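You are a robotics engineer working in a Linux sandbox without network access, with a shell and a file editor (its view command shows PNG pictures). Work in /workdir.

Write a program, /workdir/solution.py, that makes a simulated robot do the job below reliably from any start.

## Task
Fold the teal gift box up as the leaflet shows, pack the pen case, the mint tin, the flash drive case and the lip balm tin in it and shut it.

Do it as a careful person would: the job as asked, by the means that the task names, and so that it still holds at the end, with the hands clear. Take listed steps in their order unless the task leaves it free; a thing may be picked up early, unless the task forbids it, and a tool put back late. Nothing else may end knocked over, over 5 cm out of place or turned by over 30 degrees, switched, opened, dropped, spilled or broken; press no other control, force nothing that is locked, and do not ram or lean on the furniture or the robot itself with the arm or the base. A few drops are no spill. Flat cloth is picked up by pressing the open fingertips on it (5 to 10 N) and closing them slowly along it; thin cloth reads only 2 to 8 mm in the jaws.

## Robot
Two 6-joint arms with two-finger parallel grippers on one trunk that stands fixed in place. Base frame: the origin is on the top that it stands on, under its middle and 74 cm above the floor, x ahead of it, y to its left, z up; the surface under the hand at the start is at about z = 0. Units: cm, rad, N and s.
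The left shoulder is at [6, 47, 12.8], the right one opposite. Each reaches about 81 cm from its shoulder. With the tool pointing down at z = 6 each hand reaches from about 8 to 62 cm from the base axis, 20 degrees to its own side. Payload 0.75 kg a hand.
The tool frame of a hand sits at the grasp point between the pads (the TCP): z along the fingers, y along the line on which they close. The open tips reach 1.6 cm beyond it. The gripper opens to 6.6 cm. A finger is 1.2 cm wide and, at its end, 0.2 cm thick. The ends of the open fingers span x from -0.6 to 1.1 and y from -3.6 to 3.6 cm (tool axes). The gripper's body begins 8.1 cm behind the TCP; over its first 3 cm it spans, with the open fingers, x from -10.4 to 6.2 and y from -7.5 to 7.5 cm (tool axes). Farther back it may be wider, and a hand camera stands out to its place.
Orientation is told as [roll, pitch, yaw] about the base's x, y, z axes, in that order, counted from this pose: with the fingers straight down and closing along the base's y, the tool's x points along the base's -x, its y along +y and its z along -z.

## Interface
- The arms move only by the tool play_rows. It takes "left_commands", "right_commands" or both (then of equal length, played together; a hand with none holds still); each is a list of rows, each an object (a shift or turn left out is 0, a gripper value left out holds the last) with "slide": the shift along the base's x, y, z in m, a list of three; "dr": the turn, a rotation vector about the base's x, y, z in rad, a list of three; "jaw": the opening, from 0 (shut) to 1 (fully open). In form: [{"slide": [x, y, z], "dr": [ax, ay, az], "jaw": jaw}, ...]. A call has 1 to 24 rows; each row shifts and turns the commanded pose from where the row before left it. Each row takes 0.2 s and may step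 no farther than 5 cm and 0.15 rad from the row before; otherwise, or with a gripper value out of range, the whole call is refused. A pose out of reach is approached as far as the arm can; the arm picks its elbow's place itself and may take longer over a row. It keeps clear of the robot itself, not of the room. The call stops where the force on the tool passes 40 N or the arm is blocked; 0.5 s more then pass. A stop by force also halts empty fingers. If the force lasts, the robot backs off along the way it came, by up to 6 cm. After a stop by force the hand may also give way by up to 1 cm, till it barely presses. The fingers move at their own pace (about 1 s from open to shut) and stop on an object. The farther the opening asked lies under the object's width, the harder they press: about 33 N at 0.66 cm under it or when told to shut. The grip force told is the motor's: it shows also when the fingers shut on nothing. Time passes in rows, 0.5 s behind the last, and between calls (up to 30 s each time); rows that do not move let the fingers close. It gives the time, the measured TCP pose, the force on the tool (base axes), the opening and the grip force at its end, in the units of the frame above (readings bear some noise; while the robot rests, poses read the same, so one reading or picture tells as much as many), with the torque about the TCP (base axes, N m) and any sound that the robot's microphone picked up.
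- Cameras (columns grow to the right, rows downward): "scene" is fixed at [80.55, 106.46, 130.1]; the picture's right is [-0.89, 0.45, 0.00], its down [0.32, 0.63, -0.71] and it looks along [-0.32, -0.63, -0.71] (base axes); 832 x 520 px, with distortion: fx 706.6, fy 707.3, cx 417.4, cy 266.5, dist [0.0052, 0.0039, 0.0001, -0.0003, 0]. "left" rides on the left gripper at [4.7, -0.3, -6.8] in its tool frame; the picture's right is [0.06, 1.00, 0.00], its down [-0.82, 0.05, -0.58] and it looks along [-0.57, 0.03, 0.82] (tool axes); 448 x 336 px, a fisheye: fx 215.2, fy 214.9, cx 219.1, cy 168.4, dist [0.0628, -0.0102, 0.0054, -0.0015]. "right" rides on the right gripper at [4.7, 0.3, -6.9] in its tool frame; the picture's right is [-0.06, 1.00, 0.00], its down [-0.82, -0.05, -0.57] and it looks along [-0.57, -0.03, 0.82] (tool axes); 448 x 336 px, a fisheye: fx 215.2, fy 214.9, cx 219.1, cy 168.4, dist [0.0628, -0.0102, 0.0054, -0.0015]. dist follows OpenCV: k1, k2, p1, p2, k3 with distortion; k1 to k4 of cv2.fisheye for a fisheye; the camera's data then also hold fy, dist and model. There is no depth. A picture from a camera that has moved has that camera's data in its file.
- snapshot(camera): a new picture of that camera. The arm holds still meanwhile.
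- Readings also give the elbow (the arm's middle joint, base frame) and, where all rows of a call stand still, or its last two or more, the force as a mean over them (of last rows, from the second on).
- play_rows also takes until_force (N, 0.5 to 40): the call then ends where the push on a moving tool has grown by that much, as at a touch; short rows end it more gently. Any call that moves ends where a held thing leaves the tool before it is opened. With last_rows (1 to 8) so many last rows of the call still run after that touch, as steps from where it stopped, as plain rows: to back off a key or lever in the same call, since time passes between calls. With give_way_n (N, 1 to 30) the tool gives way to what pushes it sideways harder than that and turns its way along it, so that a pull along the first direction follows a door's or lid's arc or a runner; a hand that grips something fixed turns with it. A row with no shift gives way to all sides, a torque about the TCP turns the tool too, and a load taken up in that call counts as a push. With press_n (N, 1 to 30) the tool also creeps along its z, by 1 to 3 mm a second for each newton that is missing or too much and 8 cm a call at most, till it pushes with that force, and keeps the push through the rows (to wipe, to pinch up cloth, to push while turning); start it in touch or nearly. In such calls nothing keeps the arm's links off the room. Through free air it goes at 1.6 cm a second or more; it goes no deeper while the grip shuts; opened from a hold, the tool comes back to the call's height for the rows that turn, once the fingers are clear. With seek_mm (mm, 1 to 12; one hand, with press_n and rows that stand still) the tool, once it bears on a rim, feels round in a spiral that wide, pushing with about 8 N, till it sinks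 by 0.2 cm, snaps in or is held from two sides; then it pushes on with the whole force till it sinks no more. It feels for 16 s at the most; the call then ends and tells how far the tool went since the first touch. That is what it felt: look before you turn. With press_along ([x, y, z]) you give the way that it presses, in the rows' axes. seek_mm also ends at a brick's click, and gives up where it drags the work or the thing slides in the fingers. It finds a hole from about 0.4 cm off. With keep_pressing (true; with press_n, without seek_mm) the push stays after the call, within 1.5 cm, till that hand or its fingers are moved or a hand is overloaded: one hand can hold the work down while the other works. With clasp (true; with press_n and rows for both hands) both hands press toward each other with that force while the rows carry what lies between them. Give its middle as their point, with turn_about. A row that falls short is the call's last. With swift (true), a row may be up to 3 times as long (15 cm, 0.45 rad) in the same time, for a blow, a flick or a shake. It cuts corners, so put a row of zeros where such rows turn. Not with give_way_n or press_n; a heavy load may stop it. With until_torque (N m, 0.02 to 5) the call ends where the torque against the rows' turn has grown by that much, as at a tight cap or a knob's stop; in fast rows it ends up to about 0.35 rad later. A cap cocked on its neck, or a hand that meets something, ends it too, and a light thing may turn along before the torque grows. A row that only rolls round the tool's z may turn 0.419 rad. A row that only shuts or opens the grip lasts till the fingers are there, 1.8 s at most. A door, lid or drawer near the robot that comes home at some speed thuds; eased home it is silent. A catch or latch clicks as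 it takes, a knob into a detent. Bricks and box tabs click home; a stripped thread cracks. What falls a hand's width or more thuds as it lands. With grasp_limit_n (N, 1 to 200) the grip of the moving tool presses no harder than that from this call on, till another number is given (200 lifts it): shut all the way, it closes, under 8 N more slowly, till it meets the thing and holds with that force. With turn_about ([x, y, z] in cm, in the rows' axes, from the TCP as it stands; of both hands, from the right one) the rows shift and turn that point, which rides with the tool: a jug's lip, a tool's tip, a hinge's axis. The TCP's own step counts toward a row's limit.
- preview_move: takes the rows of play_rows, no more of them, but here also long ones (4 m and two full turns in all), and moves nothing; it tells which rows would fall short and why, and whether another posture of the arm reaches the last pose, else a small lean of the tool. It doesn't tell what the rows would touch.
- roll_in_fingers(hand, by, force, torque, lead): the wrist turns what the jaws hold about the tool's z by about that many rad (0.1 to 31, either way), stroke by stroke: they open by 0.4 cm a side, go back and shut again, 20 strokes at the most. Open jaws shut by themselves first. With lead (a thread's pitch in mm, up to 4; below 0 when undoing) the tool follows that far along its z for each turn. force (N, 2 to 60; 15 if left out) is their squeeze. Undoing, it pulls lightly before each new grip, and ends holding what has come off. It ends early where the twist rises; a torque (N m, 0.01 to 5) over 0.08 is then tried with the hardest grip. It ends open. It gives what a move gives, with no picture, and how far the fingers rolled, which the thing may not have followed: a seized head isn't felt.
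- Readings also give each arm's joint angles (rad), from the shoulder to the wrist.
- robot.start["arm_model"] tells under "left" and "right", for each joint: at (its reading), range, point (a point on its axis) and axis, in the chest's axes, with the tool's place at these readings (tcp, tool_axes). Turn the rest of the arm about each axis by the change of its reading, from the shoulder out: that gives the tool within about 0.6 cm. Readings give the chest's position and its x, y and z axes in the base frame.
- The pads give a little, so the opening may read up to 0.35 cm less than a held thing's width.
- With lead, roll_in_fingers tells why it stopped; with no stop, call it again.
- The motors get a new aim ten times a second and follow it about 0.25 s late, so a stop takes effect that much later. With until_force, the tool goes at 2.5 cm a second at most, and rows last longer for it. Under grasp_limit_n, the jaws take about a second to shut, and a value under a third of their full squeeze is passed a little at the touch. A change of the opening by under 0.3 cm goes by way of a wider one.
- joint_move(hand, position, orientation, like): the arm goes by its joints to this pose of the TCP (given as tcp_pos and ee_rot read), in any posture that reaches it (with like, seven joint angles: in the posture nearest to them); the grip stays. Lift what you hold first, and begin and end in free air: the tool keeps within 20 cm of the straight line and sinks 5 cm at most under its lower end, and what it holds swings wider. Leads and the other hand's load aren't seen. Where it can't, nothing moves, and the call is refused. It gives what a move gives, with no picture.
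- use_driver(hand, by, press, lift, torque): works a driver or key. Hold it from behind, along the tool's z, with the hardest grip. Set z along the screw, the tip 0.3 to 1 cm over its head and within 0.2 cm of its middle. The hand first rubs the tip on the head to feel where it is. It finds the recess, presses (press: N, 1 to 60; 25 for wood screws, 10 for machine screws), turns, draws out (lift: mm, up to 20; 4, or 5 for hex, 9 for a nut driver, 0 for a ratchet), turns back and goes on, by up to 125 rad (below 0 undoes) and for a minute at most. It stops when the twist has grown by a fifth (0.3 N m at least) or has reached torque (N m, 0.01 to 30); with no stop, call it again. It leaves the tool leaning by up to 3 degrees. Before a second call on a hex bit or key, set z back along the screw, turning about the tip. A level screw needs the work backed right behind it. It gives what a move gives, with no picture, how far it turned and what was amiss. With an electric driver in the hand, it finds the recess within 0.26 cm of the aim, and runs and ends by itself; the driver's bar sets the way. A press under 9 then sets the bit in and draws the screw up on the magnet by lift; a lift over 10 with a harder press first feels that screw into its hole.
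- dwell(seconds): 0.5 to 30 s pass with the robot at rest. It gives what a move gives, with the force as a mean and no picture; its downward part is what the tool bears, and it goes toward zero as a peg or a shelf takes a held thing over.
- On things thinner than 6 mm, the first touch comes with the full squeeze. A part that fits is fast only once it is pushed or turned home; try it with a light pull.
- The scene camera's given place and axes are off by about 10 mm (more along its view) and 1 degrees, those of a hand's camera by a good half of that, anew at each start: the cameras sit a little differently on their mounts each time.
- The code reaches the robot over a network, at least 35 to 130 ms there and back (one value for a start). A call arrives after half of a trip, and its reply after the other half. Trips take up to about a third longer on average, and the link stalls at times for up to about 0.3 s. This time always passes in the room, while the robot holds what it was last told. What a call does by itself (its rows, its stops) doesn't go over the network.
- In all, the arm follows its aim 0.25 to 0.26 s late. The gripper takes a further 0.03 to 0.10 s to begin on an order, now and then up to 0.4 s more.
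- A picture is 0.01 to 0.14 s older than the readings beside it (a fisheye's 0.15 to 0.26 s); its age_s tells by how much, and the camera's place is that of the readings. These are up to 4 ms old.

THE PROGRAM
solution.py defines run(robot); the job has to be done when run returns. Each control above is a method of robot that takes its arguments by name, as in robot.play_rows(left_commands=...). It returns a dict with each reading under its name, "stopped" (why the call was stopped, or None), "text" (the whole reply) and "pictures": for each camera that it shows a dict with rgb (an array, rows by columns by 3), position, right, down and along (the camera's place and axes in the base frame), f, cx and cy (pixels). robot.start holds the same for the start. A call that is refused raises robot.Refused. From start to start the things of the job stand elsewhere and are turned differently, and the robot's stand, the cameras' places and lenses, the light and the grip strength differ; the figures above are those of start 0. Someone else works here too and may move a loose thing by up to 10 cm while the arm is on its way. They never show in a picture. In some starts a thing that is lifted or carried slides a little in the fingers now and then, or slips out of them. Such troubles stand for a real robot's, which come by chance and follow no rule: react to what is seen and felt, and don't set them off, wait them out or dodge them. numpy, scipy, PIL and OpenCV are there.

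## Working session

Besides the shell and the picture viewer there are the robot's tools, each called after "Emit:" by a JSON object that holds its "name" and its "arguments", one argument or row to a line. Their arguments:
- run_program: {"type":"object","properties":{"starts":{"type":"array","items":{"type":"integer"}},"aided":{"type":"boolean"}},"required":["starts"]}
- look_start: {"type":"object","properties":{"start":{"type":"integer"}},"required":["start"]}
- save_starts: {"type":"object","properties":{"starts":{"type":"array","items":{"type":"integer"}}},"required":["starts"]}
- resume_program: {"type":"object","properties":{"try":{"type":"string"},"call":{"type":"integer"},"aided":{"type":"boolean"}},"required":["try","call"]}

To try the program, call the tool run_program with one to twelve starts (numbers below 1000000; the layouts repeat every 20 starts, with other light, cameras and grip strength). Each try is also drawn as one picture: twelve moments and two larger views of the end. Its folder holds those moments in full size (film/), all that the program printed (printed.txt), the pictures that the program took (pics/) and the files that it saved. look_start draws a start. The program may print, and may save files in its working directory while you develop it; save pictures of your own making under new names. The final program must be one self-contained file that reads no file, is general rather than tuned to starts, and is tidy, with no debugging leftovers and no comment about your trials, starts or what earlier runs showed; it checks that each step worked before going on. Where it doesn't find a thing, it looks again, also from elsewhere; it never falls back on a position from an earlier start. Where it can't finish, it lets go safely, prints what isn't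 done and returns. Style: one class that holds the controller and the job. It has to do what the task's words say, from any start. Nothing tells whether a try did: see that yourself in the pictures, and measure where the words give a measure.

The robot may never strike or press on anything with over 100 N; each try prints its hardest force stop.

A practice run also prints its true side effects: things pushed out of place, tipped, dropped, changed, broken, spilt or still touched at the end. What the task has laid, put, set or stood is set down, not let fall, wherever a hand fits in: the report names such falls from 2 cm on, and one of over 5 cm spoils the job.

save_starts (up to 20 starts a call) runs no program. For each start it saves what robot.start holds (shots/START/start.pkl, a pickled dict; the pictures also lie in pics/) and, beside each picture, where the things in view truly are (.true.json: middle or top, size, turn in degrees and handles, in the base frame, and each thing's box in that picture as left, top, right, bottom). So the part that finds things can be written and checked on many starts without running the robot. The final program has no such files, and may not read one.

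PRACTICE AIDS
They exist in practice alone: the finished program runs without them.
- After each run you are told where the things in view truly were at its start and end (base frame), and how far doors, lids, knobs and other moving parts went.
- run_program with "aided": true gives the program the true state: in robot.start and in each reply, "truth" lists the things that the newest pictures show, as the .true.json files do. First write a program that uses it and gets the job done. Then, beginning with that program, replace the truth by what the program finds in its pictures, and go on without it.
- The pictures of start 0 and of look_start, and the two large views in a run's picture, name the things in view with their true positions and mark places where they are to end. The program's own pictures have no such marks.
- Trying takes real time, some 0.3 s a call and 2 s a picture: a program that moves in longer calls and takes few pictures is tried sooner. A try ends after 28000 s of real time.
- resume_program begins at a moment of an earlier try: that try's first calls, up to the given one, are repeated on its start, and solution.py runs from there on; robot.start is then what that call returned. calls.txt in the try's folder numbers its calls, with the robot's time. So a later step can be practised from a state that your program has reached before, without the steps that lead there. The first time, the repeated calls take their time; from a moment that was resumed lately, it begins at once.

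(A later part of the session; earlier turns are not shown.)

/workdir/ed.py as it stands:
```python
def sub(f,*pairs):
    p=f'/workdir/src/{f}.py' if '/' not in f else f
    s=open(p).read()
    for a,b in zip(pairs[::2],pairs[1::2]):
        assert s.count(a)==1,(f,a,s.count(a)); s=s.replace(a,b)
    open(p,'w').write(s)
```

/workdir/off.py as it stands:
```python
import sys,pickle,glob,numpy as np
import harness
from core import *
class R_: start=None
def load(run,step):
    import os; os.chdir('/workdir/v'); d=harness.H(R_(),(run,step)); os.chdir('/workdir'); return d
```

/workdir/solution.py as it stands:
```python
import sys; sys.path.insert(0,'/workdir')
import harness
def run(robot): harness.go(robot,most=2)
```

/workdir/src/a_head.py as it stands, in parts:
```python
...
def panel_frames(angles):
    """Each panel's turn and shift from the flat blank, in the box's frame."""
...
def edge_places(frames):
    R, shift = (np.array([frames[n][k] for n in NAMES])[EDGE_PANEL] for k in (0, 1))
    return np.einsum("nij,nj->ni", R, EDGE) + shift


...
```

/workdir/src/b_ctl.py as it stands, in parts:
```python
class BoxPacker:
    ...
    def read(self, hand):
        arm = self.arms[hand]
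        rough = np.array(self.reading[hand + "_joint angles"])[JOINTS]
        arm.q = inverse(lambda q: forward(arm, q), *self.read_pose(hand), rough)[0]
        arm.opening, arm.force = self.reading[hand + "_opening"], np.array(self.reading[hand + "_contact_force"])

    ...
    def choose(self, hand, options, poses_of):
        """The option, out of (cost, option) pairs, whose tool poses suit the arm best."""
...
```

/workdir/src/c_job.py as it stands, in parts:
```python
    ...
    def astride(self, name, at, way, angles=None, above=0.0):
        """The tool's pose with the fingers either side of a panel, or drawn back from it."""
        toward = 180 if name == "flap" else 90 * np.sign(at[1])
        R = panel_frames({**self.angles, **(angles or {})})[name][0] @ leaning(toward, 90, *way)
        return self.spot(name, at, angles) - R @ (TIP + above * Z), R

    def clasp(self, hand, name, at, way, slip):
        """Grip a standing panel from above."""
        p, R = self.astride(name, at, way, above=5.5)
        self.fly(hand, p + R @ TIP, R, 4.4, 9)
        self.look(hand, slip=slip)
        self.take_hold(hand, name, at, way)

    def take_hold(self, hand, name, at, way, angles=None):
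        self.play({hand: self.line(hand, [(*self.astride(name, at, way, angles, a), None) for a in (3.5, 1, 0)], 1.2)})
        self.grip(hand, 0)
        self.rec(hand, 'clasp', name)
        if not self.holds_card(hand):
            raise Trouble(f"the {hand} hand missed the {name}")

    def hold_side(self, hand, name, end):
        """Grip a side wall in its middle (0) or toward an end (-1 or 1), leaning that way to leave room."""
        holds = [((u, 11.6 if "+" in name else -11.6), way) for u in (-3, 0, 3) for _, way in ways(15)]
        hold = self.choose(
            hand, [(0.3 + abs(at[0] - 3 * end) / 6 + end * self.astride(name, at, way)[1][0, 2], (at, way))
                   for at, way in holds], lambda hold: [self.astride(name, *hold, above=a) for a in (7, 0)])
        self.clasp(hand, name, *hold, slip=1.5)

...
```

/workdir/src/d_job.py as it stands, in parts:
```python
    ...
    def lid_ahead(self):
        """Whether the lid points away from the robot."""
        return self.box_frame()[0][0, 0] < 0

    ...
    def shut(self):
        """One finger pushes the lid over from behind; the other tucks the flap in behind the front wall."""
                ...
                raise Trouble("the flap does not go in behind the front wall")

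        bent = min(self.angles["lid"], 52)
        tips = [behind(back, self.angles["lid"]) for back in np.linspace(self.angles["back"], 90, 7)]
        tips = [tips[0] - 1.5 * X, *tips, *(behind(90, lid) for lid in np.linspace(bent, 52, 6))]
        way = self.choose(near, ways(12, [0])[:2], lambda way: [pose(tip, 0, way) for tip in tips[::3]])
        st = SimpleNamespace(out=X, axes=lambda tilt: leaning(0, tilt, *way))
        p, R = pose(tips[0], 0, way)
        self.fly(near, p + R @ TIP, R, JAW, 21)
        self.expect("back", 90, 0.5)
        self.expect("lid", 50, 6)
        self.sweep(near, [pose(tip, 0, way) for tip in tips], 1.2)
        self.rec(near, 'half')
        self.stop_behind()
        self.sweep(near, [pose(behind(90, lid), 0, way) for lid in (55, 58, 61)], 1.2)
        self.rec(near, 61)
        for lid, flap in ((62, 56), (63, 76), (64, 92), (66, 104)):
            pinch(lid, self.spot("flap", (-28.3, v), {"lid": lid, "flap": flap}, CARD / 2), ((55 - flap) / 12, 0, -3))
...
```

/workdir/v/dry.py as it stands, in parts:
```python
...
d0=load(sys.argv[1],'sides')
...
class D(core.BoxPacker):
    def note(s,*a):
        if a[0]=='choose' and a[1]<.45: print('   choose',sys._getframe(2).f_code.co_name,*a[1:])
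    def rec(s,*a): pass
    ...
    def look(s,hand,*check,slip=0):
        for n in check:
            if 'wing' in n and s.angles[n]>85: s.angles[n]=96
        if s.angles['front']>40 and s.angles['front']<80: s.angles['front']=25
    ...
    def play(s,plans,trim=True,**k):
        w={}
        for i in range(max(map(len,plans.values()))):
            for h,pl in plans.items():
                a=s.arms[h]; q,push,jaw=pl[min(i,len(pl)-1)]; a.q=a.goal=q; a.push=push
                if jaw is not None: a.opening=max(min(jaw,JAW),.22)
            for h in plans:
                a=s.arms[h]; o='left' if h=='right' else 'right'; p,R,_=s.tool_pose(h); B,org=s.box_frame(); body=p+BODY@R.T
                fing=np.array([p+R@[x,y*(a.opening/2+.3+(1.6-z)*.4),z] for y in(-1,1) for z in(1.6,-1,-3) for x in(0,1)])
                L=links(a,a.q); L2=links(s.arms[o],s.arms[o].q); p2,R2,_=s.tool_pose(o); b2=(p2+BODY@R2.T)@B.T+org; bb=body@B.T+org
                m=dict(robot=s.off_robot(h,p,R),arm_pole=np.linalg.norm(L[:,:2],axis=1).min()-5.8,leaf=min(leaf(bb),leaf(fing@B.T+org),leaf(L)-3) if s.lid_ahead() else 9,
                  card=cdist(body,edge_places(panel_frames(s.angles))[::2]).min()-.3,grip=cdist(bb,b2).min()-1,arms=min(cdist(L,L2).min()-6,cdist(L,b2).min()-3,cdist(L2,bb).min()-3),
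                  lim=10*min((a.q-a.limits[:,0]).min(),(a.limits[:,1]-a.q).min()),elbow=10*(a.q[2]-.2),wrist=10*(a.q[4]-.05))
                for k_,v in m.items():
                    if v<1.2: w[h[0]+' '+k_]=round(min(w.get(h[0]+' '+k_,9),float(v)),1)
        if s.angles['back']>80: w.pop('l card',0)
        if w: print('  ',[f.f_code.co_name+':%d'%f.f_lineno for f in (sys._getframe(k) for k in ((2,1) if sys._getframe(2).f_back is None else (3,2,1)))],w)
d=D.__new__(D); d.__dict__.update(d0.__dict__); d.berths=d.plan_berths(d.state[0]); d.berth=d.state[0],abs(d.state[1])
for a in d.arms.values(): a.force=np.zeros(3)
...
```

```bash
cd /workdir; cut -c1-230 runs/088_start17/log.txt | sed 's/np.float64//g'
```

```text
0 ===== find_blank 0.0
1 locate  box[10.0, 17.0, 0.2, -90.0, 0]
9 look l  0.94/567 d [0.18 0.45 0.15]  
11 look r  0.95/438 d [0.82 0.35 0.02]  
14 look l  0.80/341 d [-0.4   0.35  0.03]  ['fe+', 'be+']
16 look r  0.85/319 d [ 0.07 -0.    0.02]  ['w+', 's-', 'lid', 'fe-']
16 ===== sides 26.1
19 choose -0.11 ((-3, -9.65), 0, -12)
22 look l  0.88/244 d [ 0.01 -0.01  0.11]  
26 feel l e[-0.2  0.1  0.2] F[-1  1 14] 
26 touch left 0.27 [-1.1  1.1 14. ]
27 fold_up l e[-0.1 -0.3 -0.1] F[ 0 14 17] box[10.0, 16.8, 0.2, -90.0, 0]
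27 P [-0.1 -0.3 -0.1] [ -1. -14.  17.] 5.5 
28 fold_up l e[-0.  -0.3 -0.1] F[ 1  5 28] 
29 G [-0.  -0.3 -0.1] [-3. -7. 35.] 5.52 
30 fold_up l e[ 0.   0.2 -0.3] F[-3 11 21] s-=53
30 R [ 0.   0.2 -0.3] [  3. -11.  21.] 4.99 
31 wait s-=46 box[10.0, 15.9, 0.2, -90.0, 0]
32 fold_up  s-=27
35 look l  0.87/205 d [ 0.07 -1.18  0.07] s-=28~2(27) 
37 fold_up l e[-0.1 -0.3  0.1] F[-4 12 15] s-=46 box[10.5, 14.0, 0.2, -88.0, 0]
38 fold_up l e[-0.1 -0.2  0.1] F[-2 10 14] s-=47
39 fold_up l e[-0.1 -0.1  0. ] F[-1  9 13] 
41 fold_up l e[0.  0.5 0.4] F[-1 -1 18] s-=130 box[10.3, 15.8, 0.2, -90.0, 0]
41 crease [0.  0.5 0.4] [ 1.  1. 18.] 0.22 
42 wait s-=132
43 fold_up l e[-0.2  0.4  0.6] F[ 1  4 22] s-=74 box[10.2, 15.4, 0.2, -91.0, 0]
46 slide r e[0.2 0.1 0.4] F[-2 -1 -4] 
51 look l  0.99/266 d [-0.2  -0.48  0.04] s-=75~2(74) 
52 choose 0.7 ((0, -11.6), (0, (-15.0)))
56 look l  0.86/220 d [0.27 0.06 0.01]  ['be+']
58 clasp side- [ 0.2 -0.1  0.1] [-2.  2.  6.] 0.21 
59   TXT ["left hand out of reach, approached as far as the arm can: row 5 (row 5: the arm would meet the robot's body; short by 0.5 cm and 0.0 rad)"]
59 TROUBLE a move ended early (out of reach)
61 withdraw l e[ 0.1 -0.6 -0.4] F[ 0 -2 -5]  s-=73 box[10.3, 18.3, 0.2, -90.0, 0]
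62   TXT ["left hand out of reach, approached as far as the arm can: row 3 (row 3: the arm would meet the robot's body; short by 1.1 cm and 0.0 rad)"]
63 withdraw l e[ 0.2 -0.5 -0.3] F[ 1 -1 -4] 
65 withdraw r e[-4.  -0.3 -1.6] F[3 0 2] 
75 look l  0.94/406 d [-0.38  1.17 -0.07] s+=-1~2(0) s-=76~2(73) 
77 look r  0.99/393 d [-0.24 -0.15 -0.01]  
78 sides r e[ 0.1  0.2 -0.5] F[ 0  0 -4] 
82 choose 0.11 ((0, 9.65), 0, 12)
86 look l  0.87/254 d [-0.5   0.03  0.28]  ['w+']
90 feel l e[-0.   0.   0.2] F[ 2 -1 12] 
90 touch left 0.24 [ 1.6 -0.9 12.3]
91 fold_up  box[10.3, 18.7, 0.2, -90.0, 0]
91 P [-0.   0.2  0. ] [-1.  7. -0.] 5.33 
92 fold_up l e[-0.   0.2 -0. ] F[ 0 -4 16] 
93 fold_up l e[ 0.   0.2 -0. ] F[ 1 -5 24] 
94 G [-0.   0.3 -0. ] [ 0.  3. 19.] 5.2 
95 fold_up l e[-0.1 -0.4 -0.2] F[  0 -10  11] s+=46 box[10.5, 19.4, 0.2, -91.0, 0]
95 R [-0.1 -0.4 -0.2] [ 0.  9. 11.] 4.32 
96 wait 
97 fold_up  s+=23 box[10.4, 19.8, 0.2, -91.0, 0]
100 look l  0.82/229 d [-0.16  1.46  0.07] s+=24~2(23) 
102 fold_up l e[-0.1  0.5  0.5] F[  0 -11   7] s+=48 box[10.9, 21.4, 0.2, -92.0, 0]
103 fold_up  box[10.9, 21.7, 0.2, -92.0, 0]
104 fold_up l e[-0.1  0.6  1.5] F[-2 11 34] s+=89 box[11.1, 21.1, 0.2, -94.0, 0]
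104 crease [-0.1  0.6  1.5] [  2. -11.  34.] 1.38 
105 fold_up l e[-0.   0.   0.5] F[-1  7  9] s+=59 box[10.8, 20.8, 0.2, -92.0, 0]
107 let_go l e[-0.1 -0.3 -0.4] F[ 0  0 -4] s+=44 box[10.9, 21.0, 0.2, -93.0, 0]
110 look l  0.94/253 d [-0.03  1.07  0.05] s+=47~2(44) 
111 crease l e[0.  0.1 0.4] F[ 1 -2  3] 
112 fold_up  s+=79 box[11.2, 21.0, 0.3, -93.0, 1]
113 fold_up l e[-0.1 -0.4 -0.2] F[ 2 -2  6] box[11.1, 21.3, 0.2, -93.0, 0]
114 fold_up  s+=129
114 crease [ 0.1 -0.1  0. ] [ 1.  1. 10.] 0.19 
115 wait s+=131
116 fold_up  s+=74 box[11.0, 21.4, 0.3, -92.0, 0]
118 ===== bear_far 237.8
123 look l  1.00/236 d [ 0.33  0.45 -0.02]  
124 preview left hand would fall short: row 5 (row 5: the arm would meet the robot's body; short by 2.2 cm and 0.0 rad; no clear posture reaches the last pose from here; it does with the tool turned by [0.017, 0.
124 TROUBLE the left hand cannot reach its work
139 look l  0.95/435 d [-0.24  0.75 -0.05] s+=73~5(74) be+=4~4(0) 
141 look r  0.87/528 d [-0.24 -0.05 -0.05] s+=74~2(74) be+=1~2(0) 
142 slide r e[ 0.1 -0.1 -0.6] F[ 0  0 -4] 
148 look l  0.99/217 d [-0.18 -0.14 -0.  ]  
149 preview left hand would fall short: row 5 (row 5: the arm would meet the robot's body; short by 1.9 cm and 0.0 rad; no clear posture reaches the last pose from here; it does with the tool turned by [0.017, 0.
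149 TROUBLE the left hand cannot reach its work
149 ===== None 285.0
150 final {'w+': 0, 'flap': 0, 'lid': 0, 'be+': 0, 'back': 0, 'w-': 0, 's+': 74, 'be-': 0, 's-': 73, 'fe-': 0, 'fe+': 0, 'front': 0, 'top': 0, 'inner': 0}
```

View /workdir/runs/088_start17/film.png

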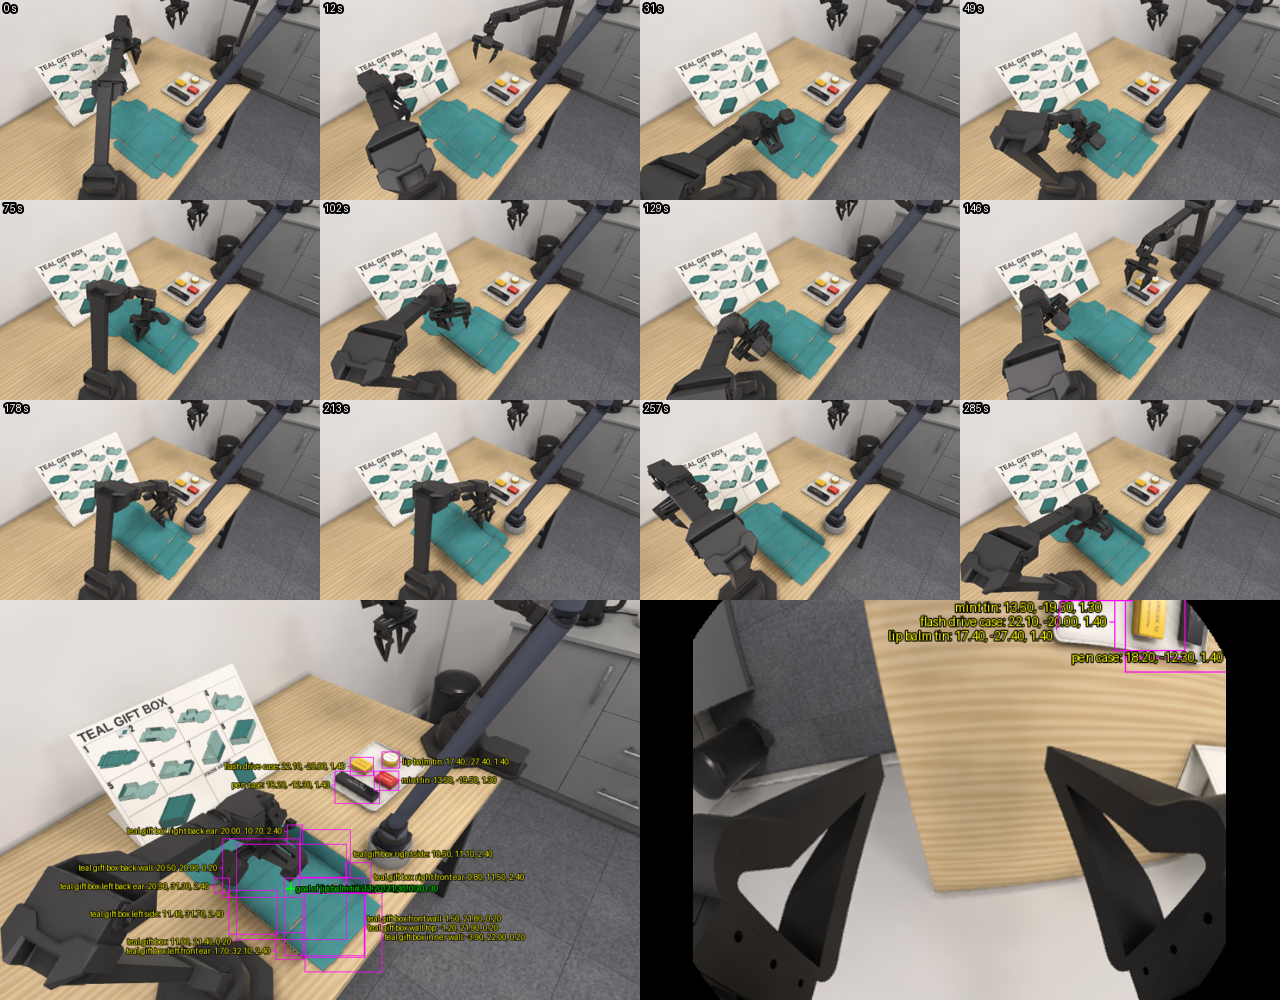

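```bash
cd /workdir; python3 - <<'E'
from ed import sub
sub('c_job','''    def clasp(self, hand, name, at, way, slip):
        """Grip a standing panel from above."""
        p, R = self.astride(name, at, way, above=5.5)
        self.fly(hand, p + R @ TIP, R, 4.4, 9)
        self.look(hand, slip=slip)
        self.take_hold(hand, name, at, way)
''','''    def clasp(self, hand, name, at, way, slip, angles=None):
        """Grip a standing panel from above."""
        p, R = self.astride(name, at, way, angles, 5.5)
        self.fly(hand, p + R @ TIP, R, 4.4, 9)
        self.look(hand, slip=slip)
        self.take_hold(hand, name, at, way, angles)
''',
'''        hold = self.choose(
            hand, [(0.3 + abs(at[0] - 3 * end) / 6 + end * self.astride(name, at, way)[1][0, 2], (at, way))
                   for at, way in holds], lambda hold: [self.astride(name, *hold, above=a) for a in (7, 0)])
        self.clasp(hand, name, *hold, slip=1.5)''',
'''        upright = {name: max(86, self.angles[name])} if self.lid_ahead() else None
        hold = self.choose(
            hand, [(0.3 + abs(at[0] - 3 * end) / 6 + end * self.astride(name, at, way)[1][0, 2], (at, way))
                   for at, way in holds], lambda hold: [self.astride(name, *hold, upright, a) for a in (7, 0)])
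        self.clasp(hand, name, *hold, 1.5, upright)''')
sub('d_job','''            if self.angles["side-"] > 65:
                self.hold_side(near, "side-", 0)
            else:''','''            if self.angles["side-"] > 65:
                cramped = self.lid_ahead() and abs(self.state[1]) > 20 and self.angles["side+"] > 65
                self.hold_side(near, "side+" if cramped else "side-", 0)
            else:''')
E
sed -i 's/^    if what.startswith(.pack.):/    if "far back ear" in what and d.lid_ahead(): d.state[:3]=11,22,178\n&/' v/dry.py
python3 v/dry.py 088 2>&1 | sed 's/np.float64//g' | head -40; ./H ",frm=('088','bear_far'),most=1"
```

```text
fold up the sides [  9.7  16.8 181.1]
   choose stance -0.11 ((-3, -9.65), 0, -12)
   ['make_room:1273', 'slide:1253', 'play:49'] {'l lim': 1.0}
   choose stance 0.12 ((0, 9.65), 0, 12)
   ['fold_up:1008', 'fly:767', 'play:49'] {'l lim': 1.0}
turn in the far back ear [  9.7  19.2 180. ]
   ['ears:1200', 'slide:1264', 'play:49'] {'l robot': 0.7}
   ['let_go:1001', 'trace:697', 'play:49'] {'l robot': 0.8, 'l arm_pole': 0.8}
   ['ears:1200', 'slide:1253', 'play:49'] {'l arm_pole': 0.8, 'l lim': 1.1}
   ['clasp:1065', 'fly:767', 'play:49'] {'l lim': 1.1}
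   choose fold_ear 0.13 (0, (-12.0))
turn in the near back ear [ 10.2  17.5 180. ]
   choose hold_side 0.24 ((3, 11.6), (0, (0.0)))
   choose press_over -0.37 (20, 180, -15)
   choose fold_ear -0.15 (180, (24.0))
fold the lid's near wing [ 10.2  17.5 180. ]
   ['make_room:1273', 'slide:1253', 'play:49'] {'l lim': 1.1}
   ['clasp:1065', 'fly:767', 'play:49'] {'l lim': 1.1}
fold the lid's far wing [  6.7  17.5 180. ]
fold the lid's flap [  6.7  17.5 180. ]
   ['fold_up:1018', 'crease:986', 'play:49'] {'l leaf': 1.1}
   ['let_go:1001', 'trace:697', 'play:49'] {'l leaf': 1.1}
raise the back wall [  6.7  17.5 180. ]
   choose hold_rim -0.08 (90, 48, -90)
   ['hold_rim:1383', 'trace:697', 'play:49'] {'r robot': 1.2}
   ['raise_back:1405', 'hold_rim:1385', 'play:49'] {'r robot': 1.2}
turn in the far front ear [ 11.2  20.  180. ]
   ['ears:1200', 'slide:1264', 'play:49'] {'l card': 0.1}
   choose fold_ear 0.22 (180, (24.0))
turn in the near front ear [ 23.7  12.  180. ]
   choose fold_ear -0.17 (0, (-24.0))
raise the front wall [ 23.7  12.  180. ]
   choose stance 0.33 ((12.5, 0), 0, 0)
   choose stance 0.32 ((7.15, 0), 0, 0)
   choose stance 0.32 ((7.15, 0), 0, 0)
roll the front wall in [ 23.7  16.  180. ]
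   ['touch:26', 'trace:697', 'play:49'] {'r card': 0.9}
   ['roll:1285', 'pin:900', 'play:49'] {'r card': 0.9}
   choose tuck_inner -0.57 (0, (-20.0))
   choose press_tabs 0.3 (90, 40, 0, (12.0))
def run(robot): harness.go(robot,frm=('088','bear_far'),most=1)
```

```bash
cd /workdir; python3 - <<'E'
from ed import sub
sub('d_job','''            if self.angles["side-"] > 65:
                cramped = self.lid_ahead() and abs(self.state[1]) > 20 and self.angles["side+"] > 65
                self.hold_side(near, "side+" if cramped else "side-", 0)
            else:''','''            if self.lid_ahead() and abs(self.state[1]) > 20 and self.angles["side+"] > 65:
                self.hold_side(near, "side+", -1)  # the near wall is too close to the arm's foot
            elif self.angles["side-"] > 65:
                self.hold_side(near, "side-", 0)
            else:''')
E
python3 v/dry.py 088 2>&1 | sed 's/np.float64//g' | sed -n 6,12p
```

```text
turn in the far back ear [  9.7  19.2 180. ]
   ['ears:1200', 'slide:1253', 'play:49'] {'l lim': 1.1}
   ['clasp:1065', 'fly:767', 'play:49'] {'l lim': 1.1}
   choose fold_ear 0.13 (0, (-12.0))
turn in the near back ear [ 10.2  17.5 180. ]
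   choose hold_side 0.24 ((3, 11.6), (0, (0.0)))
   choose press_over -0.37 (20, 180, -15)
```

Emit:
{"name": "resume_program", "arguments": {
  "try": "088_start17",
  "call": 118,
  "aided": true
}}

```text
start 17: the program ran to its end; ended at 1745 s after 856 calls; force stops 0; side effects: gift box right side is still touched; picture: runs/089_start17/film.png
truly, at the start (base frame, cm): teal gift box middle [10.0, 17.0, 0.2], turned -90.0 degrees; pen case middle [18.2, -12.3, 1.4], turned -3.0 degrees; teal gift box inside top [10.2, 17.0, 0.3], turned -90.0 degrees; mint tin middle [13.5, -19.5, 1.3], turned -3.0 degrees; flash drive case middle [22.1, -20.0, 1.4], turned -3.0 degrees; lip balm tin middle [17.4, -27.4, 1.4], turned -3.0 degrees; teal gift box right lid wing middle [28.8, 6.0, 0.2], turned to 0.0 degrees (shut 90.0, open 0.0); gift box leaflet middle [51.1, 14.3, 13.3], turned -94.0 degrees; teal gift box lid flap middle [37.1, 17.0, 0.2], turned to 0.0 degrees (shut 90.0, open 0.0); teal gift box lid middle [28.6, 17.0, 0.2], turned to 0.0 degrees (shut 90.0, open 0.0); teal gift box right back ear middle [19.5, 5.0, 0.2], turned to 0.0 degrees (shut 90.0, open 0.0); teal gift box back wall middle [19.6, 17.0, 0.2], turned to -0.0 degrees (shut 90.0, open 0.0); teal gift box left lid wing middle [28.9, 28.0, 0.2], turned to 0.0 degrees (shut 90.0, open 0.0); teal gift box right side middle [10.0, 5.0, 0.2], turned to 0.0 degrees (shut 90.0, open 0.0); gift tray middle [17.8, -20.2, 0.6], turned -3.0 degrees; teal gift box left back ear middle [19.5, 29.0, 0.2], turned to 0.0 degrees (shut 90.0, open 0.0)
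truly, at the end (base frame, cm): teal gift box middle [19.3, 7.9, 0.2], turned -94.0 degrees; pen case middle [24.3, 7.2, 1.3], turned 84.0 degrees; teal gift box inside top [19.5, 7.9, 0.3], turned -94.0 degrees; mint tin middle [18.6, 13.2, 1.2], turned 177.0 degrees; flash drive case middle [18.2, 8.4, 1.3], turned 177.0 degrees; lip balm tin middle [17.7, 3.0, 1.3], turned 83.0 degrees; teal gift box right side middle [18.7, -1.8, 2.5], turned to 88.7 degrees (shut 90.0, open 0.0); teal gift box wall top middle [12.5, 8.3, 4.9], turned to 82.2 degrees (shut 90.0, open 0.0); teal gift box inner wall middle [12.9, 8.3, 2.6], turned to 96.9 degrees (shut 90.0, open 0.0); teal gift box front wall middle [12.2, 8.4, 2.5], turned to 89.4 degrees (shut 90.0, open 0.0); teal gift box right back ear middle [25.8, 0.3, 2.6], turned to 87.0 degrees (shut 90.0, open 0.0); teal gift box left side middle [20.0, 17.4, 2.5], turned to 91.6 degrees (shut 90.0, open 0.0); teal gift box left back ear middle [26.7, 14.3, 2.4], turned to 87.7 degrees (shut 90.0, open 0.0); teal gift box back wall middle [28.4, 7.2, 1.5], turned to 35.4 degrees (shut 90.0, open 0.0); teal gift box left lid wing middle [35.6, 15.8, 8.3], turned to 96.4 degrees (shut 90.0, open 0.0); gift tray middle [17.8, -20.2, 0.6], turned -3.0 degrees
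truly, parts that move: teal gift box right lid wing turns from 90 (shut) to 0 (open) degrees: 0 at the start, 0 to 150.2 on the way, 88.7 at the end; teal gift box lid flap turns from 90 (shut) to 0 (open) degrees: 0 at the start, 0 to 109.3 on the way, 63 at the end; teal gift box lid turns from 90 (shut) to 0 (open) degrees: 0 at the start, -0.8 to 9.7 on the way, -0.8 at the end; teal gift box right back ear turns from 90 (shut) to 0 (open) degrees: 0 at the start, -43.6 to 149.8 on the way, 87 at the end; teal gift box back wall turns from 90 (shut) to 0 (open) degrees: -0 at the start, -0.2 to 83.9 on the way, 35.4 at the end; teal gift box left lid wing turns from 90 (shut) to 0 (open) degrees: 0 at the start, 0 to 162.8 on the way, 96.4 at the end; teal gift box right side turns from 90 (shut) to 0 (open) degrees: 0 at the start, 0 to 152.4 on the way, 88.7 at the end; teal gift box left back ear turns from 90 (shut) to 0 (open) degrees: 0 at the start, -70.4 to 151 on the way, 87.7 at the end
Trying to shut the box: the left hand cannot reach its place.
Trying to shut the box: the left hand cannot reach its place.
```

```bash
cd /workdir; grep -E "=====|TROUBLE|TXT|BAD|preview" runs/089_start17/log.txt | cut -c1-220 | sed 's/np.float64//g'; awk '/===== shut/{p=1} p' runs/089_start17/log.txt | cut -c1-200 | sed 's/np.float64//g'
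```

```text
118 ===== bear_far 237.8
175 ===== bear_near 343.5
215 ===== wing_near 422.4
303 ===== wing_far 582.2
396 ===== flap 744.1
464 ===== raise_lid 873.0
510 ===== fear_far 967.8
556 ===== fear_near 1072.0
581 ===== front 1124.3
660 ===== roll 1284.3
728   TXT ['heard: click, click']
732 ===== bring 1413.4
752 ===== pen 1455.3
800 ===== mint 1524.6
844 ===== flash 1580.3
891 ===== lip 1638.5
940 ===== shut 1702.5
947 TROUBLE the left hand cannot reach its place
973 TROUBLE the left hand cannot reach its place
973 ===== None 1744.5
940 ===== shut 1702.5
941 choose -0.04 (90, 48, -90)
944 look r  0.95/358 d [ 0.05 -0.01 -0.05]  
945 hold_rim r e[-0.3 -0.1  0.4] F[ 0 -1  4] 
946 shut r e[ 0.  0. -0.] F[ 2  2 16] box[19.4, 8.5, 0.2, -94.0, 1]
946 rim [3.6  8.64 4.97] [ 0.  0. -0.] [-1. -2. 16.] 3.95 
947 choose -0.17 (0, (0.0))
947 TROUBLE the left hand cannot reach its place
948 withdraw   box[19.3, 7.9, 0.2, -94.0, 0]
960 locate l e[-0.   0.  -0.4] F[ 3 -2  2]  
962 look l  0.91/464 d [0.25 0.29 0.04] back=34~2(35) lid=1~5(-1) 
966 look r  0.91/500 d [ 0.13  0.22 -0.  ] back=36~2(35) lid=-1~3(-1) 
967 choose -0.06 (90, 48, -90)
970 look r  0.95/366 d [ 0.1  -0.12 -0.03]  
971 hold_rim r e[-0.  -0.   0.4] F[-1 -1  5] 
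972 shut r e[ 0.  0. -0.] F[ 1  6 13] 
972 rim [3.87 8.7  4.99] [ 0.  0. -0.] [-1. -6. 13.] 4.0 
973 choose -0.15 (0, (0.0))
973 TROUBLE the left hand cannot reach its place
973 ===== None 1744.5
974 final {'w+': 89, 'flap': 63, 'lid': -1, 'be+': 87, 'back': 35, 'w-': 96, 's+': 89, 'be-': 88, 's-': 92, 'fe-': 90, 'fe+': 90, 'front': 89, 'top': 82, 'inner': 97}
```

View /workdir/runs/089_start17/film.png

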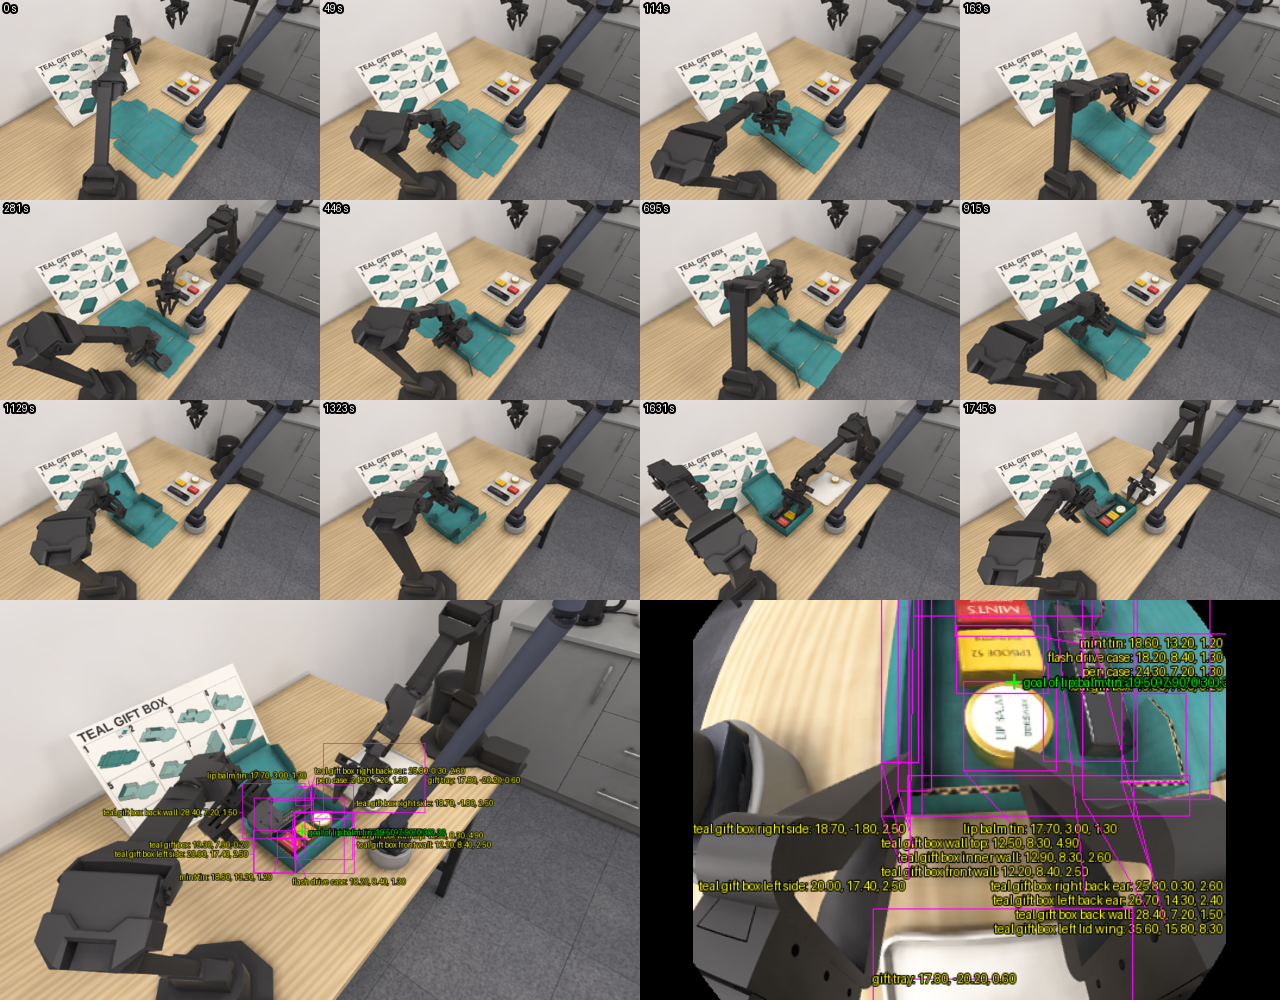

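```bash
cd /workdir; python3 - <<'E'
from ed import sub
sub('d_job','''        self.fly(near, p + R @ TIP, R, JAW, 21)
''','''        self.fly(near, p + R @ TIP, R, JAW, min(21, edge_places(panel_frames(self.angles))[:, 2].max() + 3.5))
''')
s=open('v/dry.py').read()
s=s[:s.index('d=D.__new__')].replace("'sides'","'shut'").replace("if v<1.2","if v<0.8").replace("a[1]<.45","a[1]<-.3")
s+='''
import copy,traceback
for x,y,back,lid in [(19.3,y,b,l) for y in (7,9,11,13) for b,l in ((35,0),(48,28))]+[(21.5,9,35,0),(21.5,11,35,0),(21.5,11,42,0),(21,11,50,54)]:
    d=D.__new__(D); d.__dict__.update(copy.deepcopy(d0.__dict__)); d.state[:3]=x,y,178; d.angles.update(back=back,lid=lid); d.nudge=lambda a:0
    print(x,y,back,lid)
    try: d.shut()
    except Trouble as t: print('   TROUBLE',t,[f.name+':%d'%f.lineno for f in traceback.extract_tb(t.__traceback__)][1:])
'''
open('v/dry2.py','w').write(s)
E
time python3 v/dry2.py 089 2>&1 | sed 's/np.float64//g'; nproc; uptime
```

```text
Traceback (most recent call last):
  File "/workdir/v/dry2.py", line 53, in <module>
    d=D.__new__(D); d.__dict__.update(copy.deepcopy(d0.__dict__)); d.state[:3]=x,y,178; d.angles.update(back=back,lid=lid); d.nudge=lambda a:0
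                                      ~~~~~~~~~~~~~^^^^^^^^^^^^^
TypeError: cannot pickle 'TextIOWrapper' instances
2
 02:10:33 up 13:59,  0 users,  load average: 0.00, 0.00, 0.00
real	0m0.632s
user	0m0.632s
sys	0m0.090s
```

```bash
cd /workdir; sed -i 's/copy.deepcopy(d0.__dict__)/copy.deepcopy({k:v for k,v in d0.__dict__.items() if k not in ("f","robot")})/' v/dry2.py; time python3 v/dry2.py 089 2>&1 | sed 's/np.float64//g'
```

```text
19.3 7 35 0
   ['stop_behind:1433', 'fly:767', 'play:49'] {'r grip': 0.7}
   ['shut:1489', 'pinch:1469', 'play:49'] {'l arm_pole': 0.2}
   ['shut:1491', 'pinch:1469', 'play:49'] {'l arm_pole': -0.2, 'l robot': 0.0}
   ['shut:1491', 'pinch:1469', 'play:49'] {'l robot': -0.1, 'l arm_pole': -0.3}
   ['shut:1491', 'pinch:1469', 'play:49'] {'l robot': -0.0, 'l arm_pole': -0.2}
   ['shut:1493', 'pinch:1469', 'play:49'] {'l arm_pole': 0.6}
19.3 7 48 28
   ['stop_behind:1433', 'fly:767', 'play:49'] {'r grip': 0.7}
   ['shut:1489', 'pinch:1469', 'play:49'] {'l arm_pole': 0.2}
   ['shut:1491', 'pinch:1469', 'play:49'] {'l arm_pole': -0.2, 'l robot': 0.0}
   ['shut:1491', 'pinch:1469', 'play:49'] {'l robot': -0.1, 'l arm_pole': -0.3}
   ['shut:1491', 'pinch:1469', 'play:49'] {'l robot': -0.0, 'l arm_pole': -0.2}
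   ['shut:1493', 'pinch:1469', 'play:49'] {'l arm_pole': 0.6}
19.3 9 35 0
   ['stop_behind:1433', 'fly:767', 'play:49'] {'r grip': 0.7}
19.3 9 48 28
   ['stop_behind:1433', 'fly:767', 'play:49'] {'r grip': 0.7}
19.3 11 35 0
19.3 11 48 28
19.3 13 35 0
19.3 13 48 28
21.5 9 35 0
   ['shut:1480', 'fly:767', 'play:49'] {'l leaf': -0.5}
   ['shut:1483', 'sweep:996', 'play:49'] {'l leaf': -0.5}
21.5 11 35 0
   ['shut:1480', 'fly:767', 'play:49'] {'l leaf': -0.4}
   ['shut:1483', 'sweep:996', 'play:49'] {'l leaf': -0.4}
21.5 11 42 0
   choose shut -0.37 (0, (0.0))
   ['shut:1480', 'fly:767', 'play:49'] {'l card': 0.5}
21 11 50 54
real	0m7.113s
user	0m7.239s
sys	0m0.062s
```

```bash
cd /workdir; cat build.py; python3 build.py v/try.py; awk 'length>120{print FILENAME": "FNR": "length": "$0}' src/*.py; python3 - <<'E'
import ast,re,collections
s=open('/workdir/v/try.py').read(); t=ast.parse(s)
w=collections.Counter(re.findall(r'[A-Za-z_]\w*',s))
for n in ast.walk(t):
    if isinstance(n,ast.FunctionDef):
        if w[n.name]<2: print('unused fn',n.name)
        st={x.id for x in ast.walk(n) if isinstance(x,ast.Name) and isinstance(x.ctx,ast.Store)}|{a.arg for a in n.args.args}
        ld={x.id for x in ast.walk(n) if isinstance(x,ast.Name) and isinstance(x.ctx,ast.Load)}
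        u=st-ld-{'_','self'}
        if u: print('unused var',n.name,u)
for n in t.body:
    if isinstance(n,ast.Assign):
        for x in ast.walk(n.targets[0]):
            if isinstance(x,ast.Name) and w[x.id]<2: print('unused const',x.id)
    if isinstance(n,(ast.Import,ast.ImportFrom)):
        for a in n.names:
            if w[a.asname or a.name]<2: print('unused import',a.name)
E
```

```text
import glob,re,sys
src=''.join(open(f).read() for f in sorted(glob.glob('/workdir/src/*.py')))
out=''.join(l for l in src.splitlines(True) if not re.match(r'\s*self\.(note|rec|seen)\(',l))
out=re.sub(r'\n{4,}','\n\n\n',out)
compile(out,'solution','exec')
open('/workdir/'+(sys.argv[1] if len(sys.argv)>1 else 'solution.py'),'w').write(out)
print(len(out.splitlines()),'lines; longest',max(map(len,out.splitlines())))
1668 lines; longest 133
src/a_head.py: 70: 122: LID_RESTS = [dict(back=back, lid=lid, flap=63) for back, lid in ((0, 0), (40, 0), (48, 14), (48, 28), (49, 41), (50, 54))]
src/a_head.py: 342: 124:     covered = (cdist(sight[index], sight[strips]) < 0.25 / distance[strips] + 0.008) & (far[:, None] > distance[strips] + 1)
src/b_ctl.py: 217: 122:         self.heed(self.call("play_rows", **{hand + "_commands": [{"jaw": min(1.0, opening / JAW)}]}, grasp_limit_n=force))
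src/c_job.py: 73: 133:         away = [pose(t, arm.opening, up * Z + out * st.out) for t, up, out in ((tilt, 0.5, 0.3), (tilt, 1.5, 0.5), (tilt / 2, 4, 0))]
src/d_job.py: 208: 123:         lean = self.choose(far, [(tilt / 100 + cost, (90, tilt, *way)) for tilt in (20, 30, 40) for cost, way in ways(12)],
src/d_job.py: 298: 133:             far, [((150 - toward) / 100 + (38 - tilt) / 40, (toward, tilt, -90)) for toward in (120, 135, 150) for tilt in (30, 38)],
unused fn run
unused fn __init__
```

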